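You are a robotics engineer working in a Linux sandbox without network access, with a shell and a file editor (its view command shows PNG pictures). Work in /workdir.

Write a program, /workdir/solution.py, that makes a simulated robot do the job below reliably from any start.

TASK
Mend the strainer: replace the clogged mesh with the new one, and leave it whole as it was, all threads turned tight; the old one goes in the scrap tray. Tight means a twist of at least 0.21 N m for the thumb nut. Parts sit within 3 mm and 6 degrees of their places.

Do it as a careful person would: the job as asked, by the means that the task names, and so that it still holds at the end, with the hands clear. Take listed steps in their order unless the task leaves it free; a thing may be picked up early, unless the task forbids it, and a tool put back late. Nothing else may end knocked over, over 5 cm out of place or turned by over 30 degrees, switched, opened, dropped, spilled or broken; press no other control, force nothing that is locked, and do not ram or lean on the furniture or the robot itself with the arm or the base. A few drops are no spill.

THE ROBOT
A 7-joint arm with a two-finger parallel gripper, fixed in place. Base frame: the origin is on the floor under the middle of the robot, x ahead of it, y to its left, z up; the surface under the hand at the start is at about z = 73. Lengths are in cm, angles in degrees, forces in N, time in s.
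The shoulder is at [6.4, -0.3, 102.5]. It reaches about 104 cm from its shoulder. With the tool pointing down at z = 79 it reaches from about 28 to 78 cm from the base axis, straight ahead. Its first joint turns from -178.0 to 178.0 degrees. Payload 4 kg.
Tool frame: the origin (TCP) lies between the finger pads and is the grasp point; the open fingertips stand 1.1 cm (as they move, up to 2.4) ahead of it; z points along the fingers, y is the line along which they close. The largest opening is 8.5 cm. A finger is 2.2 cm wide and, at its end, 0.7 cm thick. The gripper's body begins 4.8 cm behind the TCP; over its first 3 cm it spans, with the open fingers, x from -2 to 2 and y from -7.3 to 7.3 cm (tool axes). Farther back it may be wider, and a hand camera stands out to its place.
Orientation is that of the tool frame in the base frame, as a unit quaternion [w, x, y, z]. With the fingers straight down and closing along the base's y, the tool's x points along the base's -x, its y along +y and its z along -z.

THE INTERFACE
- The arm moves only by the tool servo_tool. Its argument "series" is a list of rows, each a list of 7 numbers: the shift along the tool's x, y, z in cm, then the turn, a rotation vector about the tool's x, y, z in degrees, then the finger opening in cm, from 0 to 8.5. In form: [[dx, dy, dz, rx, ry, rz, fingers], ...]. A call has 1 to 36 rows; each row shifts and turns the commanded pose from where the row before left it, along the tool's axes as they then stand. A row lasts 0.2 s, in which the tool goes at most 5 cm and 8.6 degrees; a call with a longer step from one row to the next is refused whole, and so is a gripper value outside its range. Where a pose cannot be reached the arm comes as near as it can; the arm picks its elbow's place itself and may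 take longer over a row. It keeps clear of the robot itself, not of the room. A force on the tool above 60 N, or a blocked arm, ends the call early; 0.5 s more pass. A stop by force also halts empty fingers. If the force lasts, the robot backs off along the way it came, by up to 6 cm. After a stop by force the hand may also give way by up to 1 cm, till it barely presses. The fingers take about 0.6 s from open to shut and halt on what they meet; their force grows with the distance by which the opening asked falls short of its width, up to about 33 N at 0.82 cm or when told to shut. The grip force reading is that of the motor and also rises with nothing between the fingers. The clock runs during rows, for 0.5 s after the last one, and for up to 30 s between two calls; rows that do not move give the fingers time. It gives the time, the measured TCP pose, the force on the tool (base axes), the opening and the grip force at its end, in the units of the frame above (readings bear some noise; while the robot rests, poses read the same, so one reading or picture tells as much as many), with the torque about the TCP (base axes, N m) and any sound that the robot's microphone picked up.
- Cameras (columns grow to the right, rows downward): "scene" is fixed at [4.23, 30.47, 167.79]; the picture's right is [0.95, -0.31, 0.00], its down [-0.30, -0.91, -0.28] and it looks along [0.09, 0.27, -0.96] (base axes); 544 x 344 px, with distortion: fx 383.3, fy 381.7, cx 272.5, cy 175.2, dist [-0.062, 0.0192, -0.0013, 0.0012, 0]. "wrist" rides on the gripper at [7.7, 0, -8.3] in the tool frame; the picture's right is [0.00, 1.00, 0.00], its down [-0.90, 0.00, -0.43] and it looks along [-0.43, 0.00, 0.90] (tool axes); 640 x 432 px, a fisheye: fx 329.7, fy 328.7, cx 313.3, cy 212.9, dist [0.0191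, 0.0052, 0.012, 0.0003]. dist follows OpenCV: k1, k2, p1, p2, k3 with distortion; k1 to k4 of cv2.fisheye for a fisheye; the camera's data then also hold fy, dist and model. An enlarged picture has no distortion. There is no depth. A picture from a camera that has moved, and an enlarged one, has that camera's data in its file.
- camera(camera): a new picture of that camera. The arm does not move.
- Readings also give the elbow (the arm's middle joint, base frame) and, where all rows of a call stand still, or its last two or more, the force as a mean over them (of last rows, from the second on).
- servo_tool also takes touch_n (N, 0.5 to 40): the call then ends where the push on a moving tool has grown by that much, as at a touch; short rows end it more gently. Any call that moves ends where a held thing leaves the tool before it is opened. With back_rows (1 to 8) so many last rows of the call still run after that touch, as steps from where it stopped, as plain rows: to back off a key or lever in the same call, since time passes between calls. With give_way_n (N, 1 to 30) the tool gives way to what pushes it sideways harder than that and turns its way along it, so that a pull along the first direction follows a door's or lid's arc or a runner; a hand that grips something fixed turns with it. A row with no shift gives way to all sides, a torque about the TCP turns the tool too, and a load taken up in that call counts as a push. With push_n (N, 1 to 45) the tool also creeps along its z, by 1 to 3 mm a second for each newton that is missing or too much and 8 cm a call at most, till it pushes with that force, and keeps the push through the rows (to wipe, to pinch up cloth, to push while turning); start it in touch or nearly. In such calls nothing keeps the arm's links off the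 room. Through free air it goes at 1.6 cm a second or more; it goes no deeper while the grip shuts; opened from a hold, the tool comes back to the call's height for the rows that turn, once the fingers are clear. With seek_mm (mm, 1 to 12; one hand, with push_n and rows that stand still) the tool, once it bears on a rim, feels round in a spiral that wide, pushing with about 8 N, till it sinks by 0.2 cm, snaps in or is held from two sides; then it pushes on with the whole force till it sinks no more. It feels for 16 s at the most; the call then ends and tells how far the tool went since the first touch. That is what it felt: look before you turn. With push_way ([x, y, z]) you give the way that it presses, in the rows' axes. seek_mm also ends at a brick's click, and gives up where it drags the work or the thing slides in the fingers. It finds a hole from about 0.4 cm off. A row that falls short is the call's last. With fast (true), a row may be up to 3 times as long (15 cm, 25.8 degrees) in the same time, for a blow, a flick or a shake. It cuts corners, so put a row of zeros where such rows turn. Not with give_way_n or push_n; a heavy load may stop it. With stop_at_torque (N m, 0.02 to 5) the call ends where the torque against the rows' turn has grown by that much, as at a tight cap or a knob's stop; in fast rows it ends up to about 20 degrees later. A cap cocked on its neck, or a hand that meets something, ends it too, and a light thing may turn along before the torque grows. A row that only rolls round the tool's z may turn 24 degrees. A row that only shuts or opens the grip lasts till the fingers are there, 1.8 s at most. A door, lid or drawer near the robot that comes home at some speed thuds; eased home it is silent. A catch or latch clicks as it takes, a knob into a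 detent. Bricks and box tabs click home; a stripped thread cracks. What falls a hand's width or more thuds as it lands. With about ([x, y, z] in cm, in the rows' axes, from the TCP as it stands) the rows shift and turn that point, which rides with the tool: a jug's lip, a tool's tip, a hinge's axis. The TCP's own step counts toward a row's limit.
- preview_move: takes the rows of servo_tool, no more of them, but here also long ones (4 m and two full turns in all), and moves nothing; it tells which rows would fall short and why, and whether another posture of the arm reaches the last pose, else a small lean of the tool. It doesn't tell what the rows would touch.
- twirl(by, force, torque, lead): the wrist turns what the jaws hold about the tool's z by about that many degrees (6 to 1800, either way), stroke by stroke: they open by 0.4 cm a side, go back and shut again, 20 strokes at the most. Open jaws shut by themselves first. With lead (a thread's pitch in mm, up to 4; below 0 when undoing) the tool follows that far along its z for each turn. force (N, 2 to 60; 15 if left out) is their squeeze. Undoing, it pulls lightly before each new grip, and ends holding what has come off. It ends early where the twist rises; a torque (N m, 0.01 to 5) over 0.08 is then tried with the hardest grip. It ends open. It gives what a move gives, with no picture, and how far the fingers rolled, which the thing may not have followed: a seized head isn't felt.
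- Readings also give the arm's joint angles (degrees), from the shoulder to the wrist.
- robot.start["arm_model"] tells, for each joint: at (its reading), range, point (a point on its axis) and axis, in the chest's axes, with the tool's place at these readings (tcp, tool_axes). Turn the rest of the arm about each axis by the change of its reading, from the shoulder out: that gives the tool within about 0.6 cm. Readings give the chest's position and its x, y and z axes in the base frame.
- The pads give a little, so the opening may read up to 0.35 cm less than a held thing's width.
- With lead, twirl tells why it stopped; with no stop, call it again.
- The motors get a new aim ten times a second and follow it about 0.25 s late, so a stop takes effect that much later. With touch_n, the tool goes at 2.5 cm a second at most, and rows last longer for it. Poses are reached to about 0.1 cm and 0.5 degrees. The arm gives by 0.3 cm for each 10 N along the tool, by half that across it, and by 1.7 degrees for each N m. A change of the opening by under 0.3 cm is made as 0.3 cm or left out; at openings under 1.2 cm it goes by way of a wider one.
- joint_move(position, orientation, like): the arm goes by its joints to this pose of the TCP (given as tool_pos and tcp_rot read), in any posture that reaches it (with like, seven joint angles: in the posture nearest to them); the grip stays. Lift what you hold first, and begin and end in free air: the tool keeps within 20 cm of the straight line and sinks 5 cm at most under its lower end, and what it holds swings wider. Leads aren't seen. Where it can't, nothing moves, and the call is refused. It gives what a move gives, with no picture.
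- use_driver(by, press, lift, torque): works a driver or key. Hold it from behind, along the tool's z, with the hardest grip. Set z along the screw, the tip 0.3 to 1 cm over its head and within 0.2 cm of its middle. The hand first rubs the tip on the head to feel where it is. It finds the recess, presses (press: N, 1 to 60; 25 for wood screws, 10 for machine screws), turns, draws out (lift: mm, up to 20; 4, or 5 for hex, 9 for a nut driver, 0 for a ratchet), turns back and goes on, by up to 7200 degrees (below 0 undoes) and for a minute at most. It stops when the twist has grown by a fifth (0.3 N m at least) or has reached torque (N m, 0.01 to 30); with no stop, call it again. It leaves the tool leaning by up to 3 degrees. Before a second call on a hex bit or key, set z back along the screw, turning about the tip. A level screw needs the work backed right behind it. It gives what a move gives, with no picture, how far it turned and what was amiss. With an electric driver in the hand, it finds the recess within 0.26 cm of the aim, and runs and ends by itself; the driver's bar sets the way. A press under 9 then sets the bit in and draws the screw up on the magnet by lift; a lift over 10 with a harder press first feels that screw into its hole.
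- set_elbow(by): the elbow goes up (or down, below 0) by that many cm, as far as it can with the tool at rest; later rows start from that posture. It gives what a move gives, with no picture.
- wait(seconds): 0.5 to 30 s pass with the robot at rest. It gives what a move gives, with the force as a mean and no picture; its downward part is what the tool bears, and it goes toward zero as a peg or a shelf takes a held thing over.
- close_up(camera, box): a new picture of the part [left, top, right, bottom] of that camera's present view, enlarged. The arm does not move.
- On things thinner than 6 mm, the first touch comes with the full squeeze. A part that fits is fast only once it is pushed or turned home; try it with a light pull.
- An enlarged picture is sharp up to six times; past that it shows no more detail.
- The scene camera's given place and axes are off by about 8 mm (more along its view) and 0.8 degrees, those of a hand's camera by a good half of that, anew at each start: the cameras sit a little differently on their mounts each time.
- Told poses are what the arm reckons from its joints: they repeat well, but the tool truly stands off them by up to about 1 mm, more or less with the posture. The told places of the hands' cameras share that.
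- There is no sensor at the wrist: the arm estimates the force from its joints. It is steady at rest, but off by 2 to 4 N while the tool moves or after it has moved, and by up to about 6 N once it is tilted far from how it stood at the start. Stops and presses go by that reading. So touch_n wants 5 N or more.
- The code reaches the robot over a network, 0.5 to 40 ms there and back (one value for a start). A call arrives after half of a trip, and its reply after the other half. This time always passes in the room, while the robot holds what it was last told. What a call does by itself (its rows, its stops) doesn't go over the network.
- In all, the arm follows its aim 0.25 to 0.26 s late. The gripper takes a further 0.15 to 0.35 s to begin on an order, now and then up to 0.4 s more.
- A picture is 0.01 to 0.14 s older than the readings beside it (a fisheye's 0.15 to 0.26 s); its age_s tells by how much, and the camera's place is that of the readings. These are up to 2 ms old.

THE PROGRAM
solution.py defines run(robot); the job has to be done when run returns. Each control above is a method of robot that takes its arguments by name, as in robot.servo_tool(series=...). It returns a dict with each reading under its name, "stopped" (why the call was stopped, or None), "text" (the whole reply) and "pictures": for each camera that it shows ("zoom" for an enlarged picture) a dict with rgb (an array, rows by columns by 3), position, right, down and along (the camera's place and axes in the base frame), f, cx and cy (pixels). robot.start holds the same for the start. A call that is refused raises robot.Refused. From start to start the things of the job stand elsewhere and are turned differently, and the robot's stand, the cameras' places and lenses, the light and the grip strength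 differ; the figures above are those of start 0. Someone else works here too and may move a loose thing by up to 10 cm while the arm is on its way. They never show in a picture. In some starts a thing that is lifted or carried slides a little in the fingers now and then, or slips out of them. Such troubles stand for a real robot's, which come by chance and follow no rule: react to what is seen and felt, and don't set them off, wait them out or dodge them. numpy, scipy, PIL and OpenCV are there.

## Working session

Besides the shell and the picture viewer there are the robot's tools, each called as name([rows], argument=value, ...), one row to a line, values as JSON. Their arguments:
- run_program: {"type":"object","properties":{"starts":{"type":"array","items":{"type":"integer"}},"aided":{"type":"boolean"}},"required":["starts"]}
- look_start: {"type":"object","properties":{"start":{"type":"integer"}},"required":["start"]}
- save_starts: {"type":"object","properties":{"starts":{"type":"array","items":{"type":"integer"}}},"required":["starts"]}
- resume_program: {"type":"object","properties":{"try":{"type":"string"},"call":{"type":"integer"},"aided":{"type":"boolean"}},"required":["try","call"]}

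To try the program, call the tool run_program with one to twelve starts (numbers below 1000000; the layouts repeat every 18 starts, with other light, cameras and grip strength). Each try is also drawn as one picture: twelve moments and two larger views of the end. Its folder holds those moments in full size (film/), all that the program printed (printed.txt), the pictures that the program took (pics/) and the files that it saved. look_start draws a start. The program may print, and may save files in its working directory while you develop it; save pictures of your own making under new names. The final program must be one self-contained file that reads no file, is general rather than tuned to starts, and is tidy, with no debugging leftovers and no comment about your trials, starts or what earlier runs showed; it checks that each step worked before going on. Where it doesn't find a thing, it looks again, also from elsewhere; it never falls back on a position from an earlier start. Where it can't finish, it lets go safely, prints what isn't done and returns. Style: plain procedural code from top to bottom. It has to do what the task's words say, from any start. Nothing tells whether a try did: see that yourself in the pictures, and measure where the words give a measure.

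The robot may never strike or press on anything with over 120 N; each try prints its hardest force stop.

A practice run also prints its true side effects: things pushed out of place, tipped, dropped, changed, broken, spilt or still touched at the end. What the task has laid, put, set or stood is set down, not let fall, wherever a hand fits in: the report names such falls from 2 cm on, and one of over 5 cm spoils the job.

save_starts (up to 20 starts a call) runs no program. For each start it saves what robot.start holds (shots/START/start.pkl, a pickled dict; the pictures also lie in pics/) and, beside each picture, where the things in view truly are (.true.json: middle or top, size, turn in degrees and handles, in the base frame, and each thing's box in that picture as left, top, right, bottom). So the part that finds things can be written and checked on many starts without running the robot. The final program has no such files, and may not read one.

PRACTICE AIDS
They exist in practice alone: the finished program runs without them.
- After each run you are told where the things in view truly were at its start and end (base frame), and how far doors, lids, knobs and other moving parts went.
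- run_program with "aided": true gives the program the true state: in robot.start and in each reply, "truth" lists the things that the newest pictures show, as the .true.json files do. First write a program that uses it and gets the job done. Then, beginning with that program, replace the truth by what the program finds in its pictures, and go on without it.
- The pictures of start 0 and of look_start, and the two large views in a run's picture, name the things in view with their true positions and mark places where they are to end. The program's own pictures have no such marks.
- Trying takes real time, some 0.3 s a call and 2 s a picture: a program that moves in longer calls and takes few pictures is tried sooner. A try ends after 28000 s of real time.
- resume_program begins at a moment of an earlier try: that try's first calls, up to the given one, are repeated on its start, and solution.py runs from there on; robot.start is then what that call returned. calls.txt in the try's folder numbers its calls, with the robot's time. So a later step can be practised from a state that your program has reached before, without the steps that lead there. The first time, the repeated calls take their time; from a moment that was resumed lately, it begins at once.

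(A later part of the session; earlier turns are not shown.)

```bash
cd /workdir && cat dev/aided.py && cat dev/t_cal.py && cat dev/col.py && cat dev/sheet.py dev/mont.py
```

```text
S={}
LOG=open('log.txt','w')
SHOTS=[]
def log(*a):
    print(*a,file=LOG);LOG.flush()
def parts(r):
    return {t['name']:t for t in r.get('truth',[])}
def brief(r):
    T=parts(r)
    return ' '.join('%s%s/%s/%s'%(k,T[n].get('centre',T[n].get('top')),T[n]['yaw'],T[n].get('tilt')) for k,n in (('N','thumb nut'),('C','strainer cover'),('R','mesh retainer'),('O','clogged mesh'),('M','new mesh'),('T','scrap')) if n in T).replace(', ',',')
def show(r,tag=''):
    S['m']=np.array(r['tool_pos'],float);S['r']=r
    extra={k:v for k,v in r.items() if k not in('stopped','text','pictures','truth','time_s','tool_pos','tcp_rot','wrist_force','torque','finger_gap','finger_force','joint angles','elbow','chest position','chest axes','mean force','arm_model') and not k.startswith('joints allow')}
    log('==',tag,'t',r['time_s'],r['tool_pos'],'F',r['wrist_force'],'gap',r['finger_gap'],r['finger_force'],'q7',r['joint angles'][6],r['stopped'] or '',extra or '')
    log('      ',brief(r))
    return r
def azim(p): return np.degrees(np.arctan2(p[1],p[0]-6))
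def sync(r,tag=''):
    S['p']=np.array(r['tool_pos'],float);S['R']=R=rotm(r['tcp_rot'])
    y=np.degrees(np.arctan2(-R[1,0],-R[0,0]));ref=azim(S['p'])+180+r['joint angles'][6]
    S['yaw']=ref+(y-ref+180)%360-180
    return show(r,tag)
def go(robot,p,roll=None,gap=None,step=4.0,still=0,**kw):
    p=np.array(p,float)
    if gap is not None:S['gap']=gap
    yaw=S['yaw'] if roll is None else azim(p)+180+roll
    n=int(max(1,np.ceil(np.linalg.norm(p-S['p'])/step),np.ceil(abs(yaw-S['yaw'])/7.5)))
    rows=[];pc,Rc=S['p'],S['R']
    for i in range(1,n+1):
        pn=S['p']+(p-S['p'])*i/n;Rn=down(S['yaw']+(yaw-S['yaw'])*i/n)
        rows.append([*map(float,Rc.T@(pn-pc)),*map(float,Rot.from_matrix(Rc.T@Rn).as_rotvec(degrees=True)),S['gap']]);pc,Rc=pn,Rn
    rows+=[[0,0,0,0,0,0,S['gap']]]*still
    for i in range(0,len(rows),36):
        r=show(robot.servo_tool(series=rows[i:i+36],**kw),'go %s'%np.round(p,2))
        if r['stopped']:
            if 'as much as was asked' in r['stopped'] and yaw==S['yaw']:
                d=p-S['p'];S['p']=S['p']+d*((S['m']-S['p'])@d)/(d@d);S['R']=Rc
            else: sync(r,'sync')
            return r
    S['p'],S['R'],S['yaw']=p,Rc,yaw
    return r
def jm(robot,p,roll):
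    yaw=azim(p)+180+roll
    r=show(robot.joint_move(position=[float(x) for x in p],orientation=quat(down(yaw)),like=[float(azim(p)),40,0,65,0,75,roll]),'jm %s'%np.round(p,2))
    S['p'],S['R'],S['yaw']=np.array(p,float),down(yaw),yaw
    return r
def grip(robot,gap):
    S['gap']=gap
    return show(robot.servo_tool(series=[[0,0,0,0,0,0,gap]]*2),'grip')
def shot(robot,tag,cam='wrist'):
    r=robot.camera(camera=cam)
    SHOTS.append(dict(tag=tag,pic=r['pictures'][cam],truth=r['truth'],p=S['m'],rot=S['r']['tcp_rot'],gap=S['r']['finger_gap']))
    log('   shot',tag,brief(r))
    S.setdefault('T',{}).update(parts(r))
    return r
def zoom(robot,tag,P,half=100):
    R=rotm(S['r']['tcp_rot']);pic=dict(S['lens']);M=S['mount']
    pic['position']=S['m']+R@M[0];pic['right'],pic['down'],pic['along']=R@M[1],R@M[2],R@M[3]
    u,v=project(pic,P)[0]
    u=min(max(u,half),640-half);v=min(max(v,half),432-half)
    r=robot.close_up(camera='wrist',box=[int(u-half),int(v-half),int(u+half),int(v+half)])
    SHOTS.append(dict(tag=tag,pic=r['pictures']['zoom'],truth=r['truth'],p=S['m'],rot=S['r']['tcp_rot'],gap=S['r']['finger_gap']))
    log('   zoom',tag,brief(r))
    S['T'].update(parts(r))
def xy(name):
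    t=S['T'][name];return np.array(t.get('centre',t.get('top'))[:2])
class Stop(Exception):pass
def held(robot,name):
    r=S['r']
    if r['finger_gap']<S['gap']+0.15 or (r['stopped'] and 'as much' not in r['stopped']):
        robot.wait(seconds=2)
        shot(robot,'lost','scene');shot(robot,'lost');raise Stop('lost '+name+str(r['stopped']))
def best_roll(p):
    obs=[(S['c'],86.3,0.5)]+[(xy(n),82.5,2.8) for n in('strainer cover','clogged mesh','new mesh') if n in S['T']]
    best=None
    for roll in range(-150,151,10):
        R=down(azim(p)+180+roll);cl=6
        for q,top,rad in obs:
            if np.linalg.norm(q-p[:2])<2:continue
            x,y,_=R.T@[*(q-p[:2]),0]
            for x0,x1,y1 in((-2,2,7),(0,10,2.5)):
                cl=min(cl,np.hypot(max(x0-x,x-x1,0),max(abs(y)-y1,0))-rad)
        s=cl-0.004*abs(roll-90)
        if best is None or s>best[0]:best=(s,roll)
    return best[1]
def pick(robot,name,ztop,below,opening,squeeze,zup):
    for k in range(3):
        p=xy(name);roll=best_roll(np.array([*p,0]))
        go(robot,[*S['p'][:2],max(S['p'][2],92)],gap=8.5)
        go(robot,[*p,92],roll,still=2)
        shot(robot,'far '+name)
        if np.linalg.norm(xy(name)-p)>1: continue
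        p=xy(name)
        go(robot,[*p,ztop+4],gap=opening,still=2)
        zoom(robot,'near '+name,[*p,ztop])
        if np.linalg.norm(xy(name)-p)>1: continue
        p=xy(name)
        go(robot,[*p,ztop+below],step=0.5,touch_n=8)
        r=grip(robot,squeeze)
        if r['finger_gap']>squeeze+0.15:break
        shot(robot,'miss '+name)
    lift(robot,name,zup,below)
def lift(robot,name,zup,below):
    zoom(robot,'grip '+name,S['m']-[0,0,below],130)
    go(robot,[*S['p'][:2],zup],step=1.0,still=2);held(robot,name)
    zoom(robot,'held '+name,S['m']-[0,0,below],130)
def put(robot,name,p,z,opening,below):
    go(robot,[*p,S['p'][2]],best_roll(np.array([*p,0])),step=2.5,still=2);held(robot,name)
    shot(robot,'over '+name)
    if name=='clogged mesh':
        p=xy('scrap');go(robot,[*p,S['p'][2]],step=2.5);held(robot,name)
    go(robot,[*p,z+1.5],step=2.5);held(robot,name)
    zoom(robot,'down '+name,S['m']-[0,0,below],130)
    go(robot,[*p,z-0.6],step=0.12,touch_n=6);held(robot,name)
    grip(robot,opening)
    go(robot,[*p,92],still=2)
    shot(robot,'put '+name)
def insert(robot,name,z0,z1,opening,below):
    c=S['c']
    go(robot,[*c,S['p'][2]],90,step=2.5,still=2);held(robot,name)
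    zoom(robot,'ins '+name,S['m']-[0,0,below],130)
    c=S['m'][:2]+c-xy(name)
    go(robot,[*c,z0],step=0.4,touch_n=8);held(robot,name)
    go(robot,[*c,z1-0.5],step=0.12,touch_n=8);held(robot,name)
    if S['p'][2]>z1+0.3 and name!='thumb nut':
        sync(robot.servo_tool(series=[[0,0,0,0,0,0,S['gap']]]*2,push_n=10,seek_mm=4),'seek')
    if name=='thumb nut':return
    grip(robot,opening)
    go(robot,[*S['c'],92],still=2)
    zoom(robot,'in '+name,[*S['c'],83])
def job(robot):
    r=robot.start;sync(r);S['gap']=8.5;S['T']=parts(r)
    w=r['pictures']['wrist'];R=S['R']
    S['lens']={k:v for k,v in w.items() if k!='rgb'}
    S['mount']=[R.T@(w['position']-S['m']),R.T@w['right'],R.T@w['down'],R.T@w['along']]
    c=S['c']=xy('thumb nut');e=c-[6,0];e/=np.linalg.norm(e)
    go(robot,[*S['p'][:2],112])
    jm(robot,[*(c-e*10),108],0)
    robot.wait(seconds=0.5)
    shot(robot,'overview');shot(robot,'overview','scene')
    for roll,z,off in((0,100,3),(-120,98,0),(-120,90,0),(0,90,0),(120,90,0),(120,98,0)):
        go(robot,[*(c-e*off),z],roll,still=2)
        if z>97: shot(robot,'high')
        zoom(robot,'cal',[*c,85.3],60 if z>95 else 100)
    go(robot,[*c,88.6],90,gap=4.4)
    go(robot,[*c,87.0],step=0.08,touch_n=6)
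    go(robot,[*c,S['p'][2]+0.35])
    for i in range(8):
        r=sync(robot.twirl(by=-1800,force=25,lead=-1.25),'twirl')
        if r['stopped'] and 'come off' in r['stopped']:break
        go(robot,[*c,S['p'][2]],gap=4.7)
    S['gap']=0
    lift(robot,'thumb nut',95,1)
    jm(robot,[*c,95],90);held(robot,'nut')
    shot(robot,'plan','scene')
    spots=[]
    for k in range(3):
        best=None
        for a in np.arange(10,24,1.0):
            for b in np.arange(-22,22,1.0):
                p=c-e*a+np.array([-e[1],e[0]])*b
                cl=min([np.linalg.norm(p-xy('new mesh'))-2,np.linalg.norm(p-xy('scrap'))-8,np.linalg.norm(p-c)-4]+[np.linalg.norm(p-q)-2 for q in spots])
                s=min(cl,9)-0.03*np.linalg.norm(p-c)
                if best is None or s>best[0]:best=(s,p)
        spots.append(best[1])
    put(robot,'thumb nut',spots[0],75.65,5.5,1)
    pick(robot,'strainer cover',85.3,-0.3,7.8,0,97.5)
    put(robot,'strainer cover',spots[1],82.1,7.8,-0.3)
    S['T'].setdefault('mesh retainer',S['T']['thumb nut']|{'centre':[*c,83.7]})
    pick(robot,'mesh retainer',84.4,1.2,6,0,91.5)
    put(robot,'mesh retainer',spots[2],75.6,6,1.2)
    pick(robot,'clogged mesh',83,0,6,3.2,94)
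    put(robot,'clogged mesh',xy('scrap'),79.6,6,0)
    pick(robot,'new mesh',79.2,0,6,3.2,94)
    insert(robot,'new mesh',84.8,83,6,0)
    pick(robot,'mesh retainer',74.4,1.2,6,0,91.5)
    insert(robot,'mesh retainer',89.6,85.6,6,1.2)
    pick(robot,'strainer cover',82.4,-0.3,7.8,0,97.5)
    insert(robot,'strainer cover',87.5,85,7.8,-0.3)
    pick(robot,'thumb nut',74.6,1.05,5.5,0,91.5)
    insert(robot,'thumb nut',89.6,88.6,5,1.05)
    for i in range(6):
        r=sync(robot.twirl(by=1800,force=20,lead=1.25,torque=0.35),'twirl')
        if r['stopped']:break
        go(robot,[*c,S['p'][2]],gap=4.7)
    go(robot,[*c,92],gap=5,still=2)
    zoom(robot,'end',[*c,85.3])
def run(robot):
    try: job(robot)
    except Stop as e: print(e)
    finally:
        pickle.dump(SHOTS,open('shots.pkl','wb'))
import sys,pickle,glob,time
sys.path.insert(0,'dev')
from vis import *
np.set_printoptions(precision=3,suppress=True,linewidth=200)
NAMES={'thumb nut':'nut','strainer cover':'cover','mesh retainer':'retainer','clogged mesh':'old mesh','new mesh':'new mesh'}
def cal(S,hf=0.001,verbose=False):
    sight=[];err=np.zeros(6)
    T={t['name']:t for t in S[0]['truth']+S[2]['truth']}
    c=np.array([*T['thumb nut']['centre'][:2],85.33])
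    for s in S:
        if s['tag']!='cal':continue
        v=corrected(s['pic'],err)
        top,ax,sup=fit_standing(v,'cover',c,1.5,1.0)
        if verbose:print('   ',top-c,round(sup,2))
        P,px,n,_=trace_edges(v,'cover',top,UP,0.08)
        keep=np.linalg.norm((P-top)[:,:2],axis=1)>2
        sight.append((s['pic'],(P-top)[keep],px[keep],n[keep]))
    err,top,q=solve_mount(sight,c+[0.3,-0.3,0],hf)
    return err,top,q,c
if __name__=='__main__':
  for d in sorted(glob.glob('runs/009*')):
    S=pickle.load(open(d+'/shots.pkl','rb'));t=time.time()
    err,top,q,c=cal(S,verbose=d.endswith('0'))
    print(d,err,top-c,round(q,2),round(time.time()-t,1))
    err,top,q,c=cal(S,0.5)
    print('      free z',err,top-c,round(q,2))
import sys,pickle,glob,json,numpy as np,cv2
sys.path.insert(0,'dev')
from lib import *
def chroma(rgb):
    l=np.log(cv2.GaussianBlur(rgb.astype(np.float32),(0,0),1.0)+6)
    return np.dstack([l[...,0]-l[...,1],l[...,2]-l[...,1],l[...,1]])
def wood(ch):
    c=ch.reshape(-1,3);c=c[(c[:,0]>-0.02)&(c[:,1]<-0.12)&(c[:,2]>4)]
    m=np.median(c,0)
    for i in range(3): m=np.median(c[(abs(c[:,0]-m[0])<0.05)&(abs(c[:,1]-m[1])<0.08)],0)
    return m
RING={'thumb nut':(0.6,1.3),'strainer cover':(2.0,2.5),'mesh retainer':(0.9,1.6),'clogged mesh':(1.35,1.65),'new mesh':(1.35,1.65),'scrap':(1,4)}
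def ring(pic,ch,t):
    a=np.linspace(0,6.28,40);c=np.array(t.get('centre',t.get('top')),float)
    if 'foot_top_z' in t:c[2]=t['foot_top_z'][1]
    r=np.mean(RING[t['name']])
    uv=project(pic,c+np.c_[r*np.cos(a),r*np.sin(a),0*a]).round().astype(int)
    if uv.min()<0 or uv[:,0].max()>=ch.shape[1] or uv[:,1].max()>=ch.shape[0]:return None
    return uv
print('chest',{tuple(np.round(pickle.load(open(f'shots/{s}/start.pkl','rb'))['chest position'],1)) for s in range(18)})
for s in range(18):
    d=pickle.load(open(f'shots/{s}/start.pkl','rb'));am=d['arm_model']
    print(s,np.round(am['point'][1],1),np.round(wood(chroma(d['pictures']['scene']['rgb'])),2),np.round(wood(chroma(d['pictures']['wrist']['rgb'])),2),end=' | ' if s%2==0 else '\n')
for d in sorted(glob.glob('runs/009*')):
    S=pickle.load(open(d+'/shots.pkl','rb'))
    print(d,[tuple(np.round(wood(chroma(s['pic']['rgb'])),2).tolist()) for s in S if s['pic'].get('model')=='fisheye'][:8])
import sys,pickle,cv2,numpy as np,re
def sheet(items,out,cols,size):
    ims=[]
    for name,im in items:
        s=size/max(im.shape[:2]);im=cv2.resize(np.ascontiguousarray(im),None,fx=s,fy=s,interpolation=cv2.INTER_AREA)
        cv2.putText(im,name,(3,12),0,0.4,(0,255,0),1);ims.append(im)
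    H=max(i.shape[0] for i in ims);W=max(i.shape[1] for i in ims)
    g=np.zeros(((len(ims)+cols-1)//cols*H,cols*W,3),np.uint8)
    for k,im in enumerate(ims): g[k//cols*H:k//cols*H+im.shape[0],k%cols*W:k%cols*W+im.shape[1]]=im
    cv2.imwrite(out,g[...,::-1])
if __name__=='__main__':
    pat=sys.argv[1];items=[]
    for d in sys.argv[4:]:
        for s in pickle.load(open(d+'/shots.pkl','rb')):
            if re.search(pat,s['tag']+('_'+s['pic'].get('model','zoom'))): items.append((d.split('_')[-1]+' '+s['tag'],s['pic']['rgb']))
    sheet(items,'dev/m.png',int(sys.argv[2]),int(sys.argv[3]));print(len(items))
import sys,cv2,numpy as np
out=sys.argv[1];cols=int(sys.argv[2]);size=int(sys.argv[3]);fs=sys.argv[4:]
ims=[]
for f in fs:
    im=cv2.imread(f);s=size/max(im.shape[:2]);im=cv2.resize(im,None,fx=s,fy=s,interpolation=cv2.INTER_AREA if s<1 else cv2.INTER_CUBIC)
    cv2.putText(im,'/'.join(f.split('/')[1::2])[:-4],(4,14),0,0.45,(0,255,0),1);ims.append(im)
H=max(i.shape[0] for i in ims);W=max(i.shape[1] for i in ims)
rows=(len(ims)+cols-1)//cols
g=np.zeros((rows*H,cols*W,3),np.uint8)
for k,im in enumerate(ims):
    g[k//cols*H:k//cols*H+im.shape[0],k%cols*W:k%cols*W+im.shape[1]]=im
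cv2.imwrite(out,g)
```

```bash
cd /workdir && python dev/sheet.py 'overview' 4 480 runs/009_start{0,1,2,3,4,5}; nproc; free -g; python -c "import scipy,cv2,numpy;print(scipy.__version__,cv2.__version__,numpy.__version__)"
```

```text
12
2
               total        used        free      shared  buff/cache   available
Mem:               3           0           3           0           0           3
Swap:              0           0           0
1.16.1 4.12.0 2.3.5
```

View /workdir/dev/m.png

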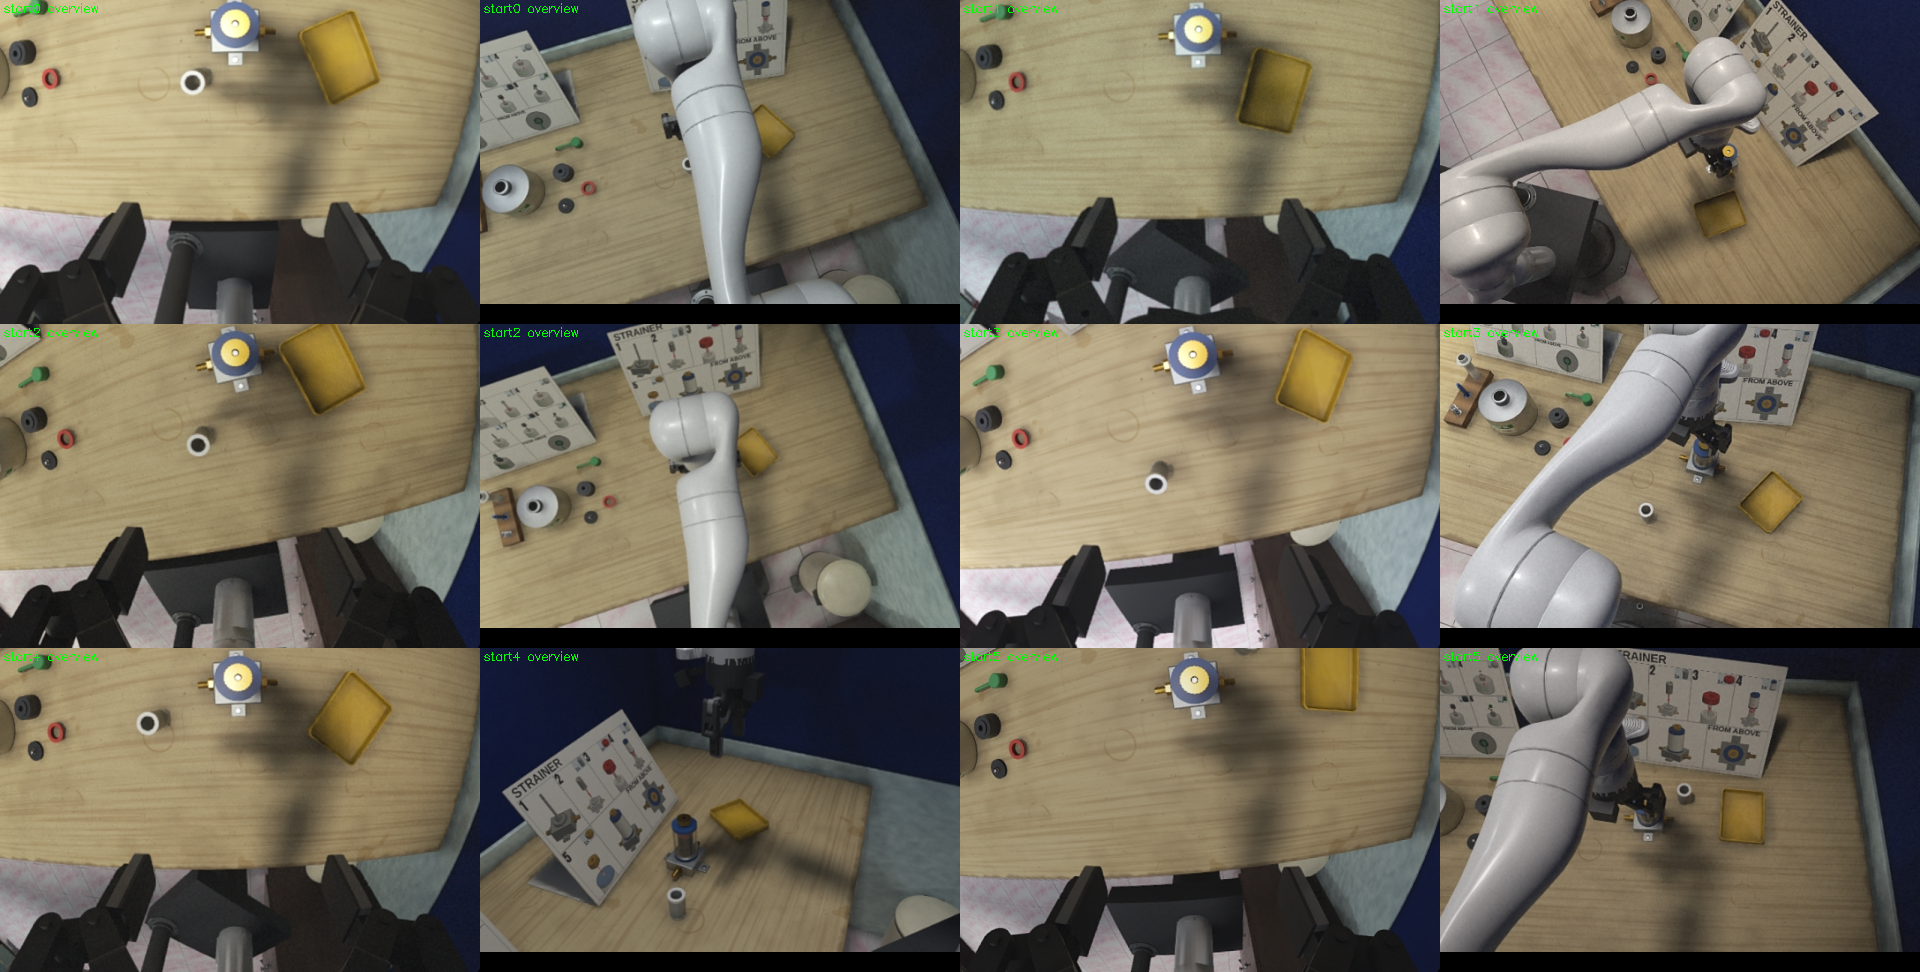

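```bash
cd /workdir && python dev/mont.py dev/m.png 5 400 $(for s in $(seq 0 17); do echo shots/$s/pics/000_scene.png; done); python dev/mont.py dev/m1.png 5 400 $(for s in $(seq 0 17); do echo shots/$s/pics/000_wrist.png; done); python - <<'E'
import json,pickle,numpy as np
for s in range(18):
    d=pickle.load(open(f'shots/{s}/start.pkl','rb'))
    T=json.load(open(f'shots/{s}/pics/000_scene.true.json'))
    if isinstance(T,dict): T=T.get('things',T)
    if s==0: print(T)
    print(s,d['tool_pos'],d['tcp_rot'],np.round(d['pictures']['scene']['position']),d['pictures']['scene']['rgb'].shape, round(d['pictures']['scene']['f']))
E
```

```text
[{'name': 'new mesh', 'centre': [0.7, 54.4, 76.1], 'size': [3.6, 3.6, 6.2], 'yaw': -81.0, 'tilt': 0, 'foot_top_z': [73.0, 79.2], 'box': [229, 179, 246, 198]}, {'name': 'mesh retainer', 'centre': [7.0, 62.1, 83.7], 'size': [3.8, 3.8, 1.4], 'yaw': 0.0, 'tilt': 0, 'foot_top_z': [83.0, 84.4]}, {'name': 'strainer cover', 'centre': [7.0, 62.1, 80.7], 'size': [5.6, 5.6, 9.4], 'yaw': 0.0, 'tilt': 0, 'foot_top_z': [76.0, 85.3], 'box': [239, 129, 265, 164]}, {'name': 'thumb nut', 'centre': [7.0, 62.1, 86.1], 'size': [3.2, 3.2, 1.6], 'yaw': 0.0, 'tilt': 0, 'foot_top_z': [85.3, 86.9], 'box': [244, 132, 257, 146]}, {'name': 'clogged mesh', 'centre': [7.0, 62.1, 79.9], 'size': [3.6, 3.6, 6.2], 'yaw': 0.0, 'tilt': 0, 'foot_top_z': [76.8, 83.0], 'box': [247, 150, 261, 159]}, {'name': 'scrap', 'top': [25.0, 58.4, 73.4], 'size': [10.4, 13.4], 'yaw': 28.0}]
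0 [32.82, 32.19, 110.54] [0.0, 0.0, 1.0, 0.0] [  4.  30. 168.] (344, 544, 3) 383
1 [13.53, 35.05, 109.6] [0.0, 0.0, 1.0, -0.001] [ 44.  18. 174.] (344, 544, 3) 365
2 [45.48, 10.6, 109.18] [0.001, 0.001, 1.0, 0.0] [ 36.  -9. 175.] (344, 544, 3) 343
3 [46.55, 13.95, 108.87] [0.0, -0.001, 1.0, 0.0] [ 22. -17. 172.] (344, 544, 3) 438
4 [28.39, 37.7, 106.72] [0.0, 0.0, 1.0, 0.0] [ -9.  58. 137.] (344, 544, 3) 418
5 [37.11, -27.13, 114.6] [0.0, 0.0, 1.0, 0.0] [ 30. -16. 166.] (344, 544, 3) 438
6 [41.36, 10.38, 114.01] [0.001, 0.0, 1.0, 0.0] [ 41.  13. 168.] (344, 544, 3) 438
7 [31.18, 34.14, 104.92] [0.0, 0.0, 1.0, 0.001] [ 41.  22. 169.] (344, 544, 3) 438
8 [45.65, -5.53, 112.47] [-0.001, 0.0, 1.0, -0.001] [ 33.  54. 145.] (344, 544, 3) 368
9 [-10.81, -35.96, 114.29] [0.0, 0.0, 1.0, 0.0] [ -8. -57. 175.] (344, 544, 3) 438
10 [45.6, -5.53, 107.45] [-0.001, 0.001, 1.0, -0.001] [ 19. -47. 142.] (344, 544, 3) 438
11 [7.31, 36.91, 113.04] [0.0, 0.001, 1.0, 0.001] [ 32.  27. 182.] (344, 544, 3) 349
12 [45.97, -0.18, 108.2] [-0.001, -0.001, 1.0, -0.001] [ 28. -40. 201.] (344, 544, 3) 438
13 [44.9, 9.99, 108.38] [0.0, 0.0, 1.0, 0.0] [ 14. -13. 198.] (344, 544, 3) 438
14 [12.82, -41.72, 106.37] [0.0, 0.0, 1.0, 0.0] [-17. -55. 171.] (344, 544, 3) 438
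15 [25.33, -27.84, 115.37] [0.0, -0.001, 1.0, 0.0] [ 30.  -2. 174.] (344, 544, 3) 344
16 [44.78, 17.3, 110.04] [0.0, 0.0, 1.0, 0.0] [ 34. -17. 173.] (344, 544, 3) 438
17 [45.65, 5.56, 110.88] [0.001, 0.0, 1.0, 0.0] [ 21.  35. 171.] (344, 544, 3) 420
```

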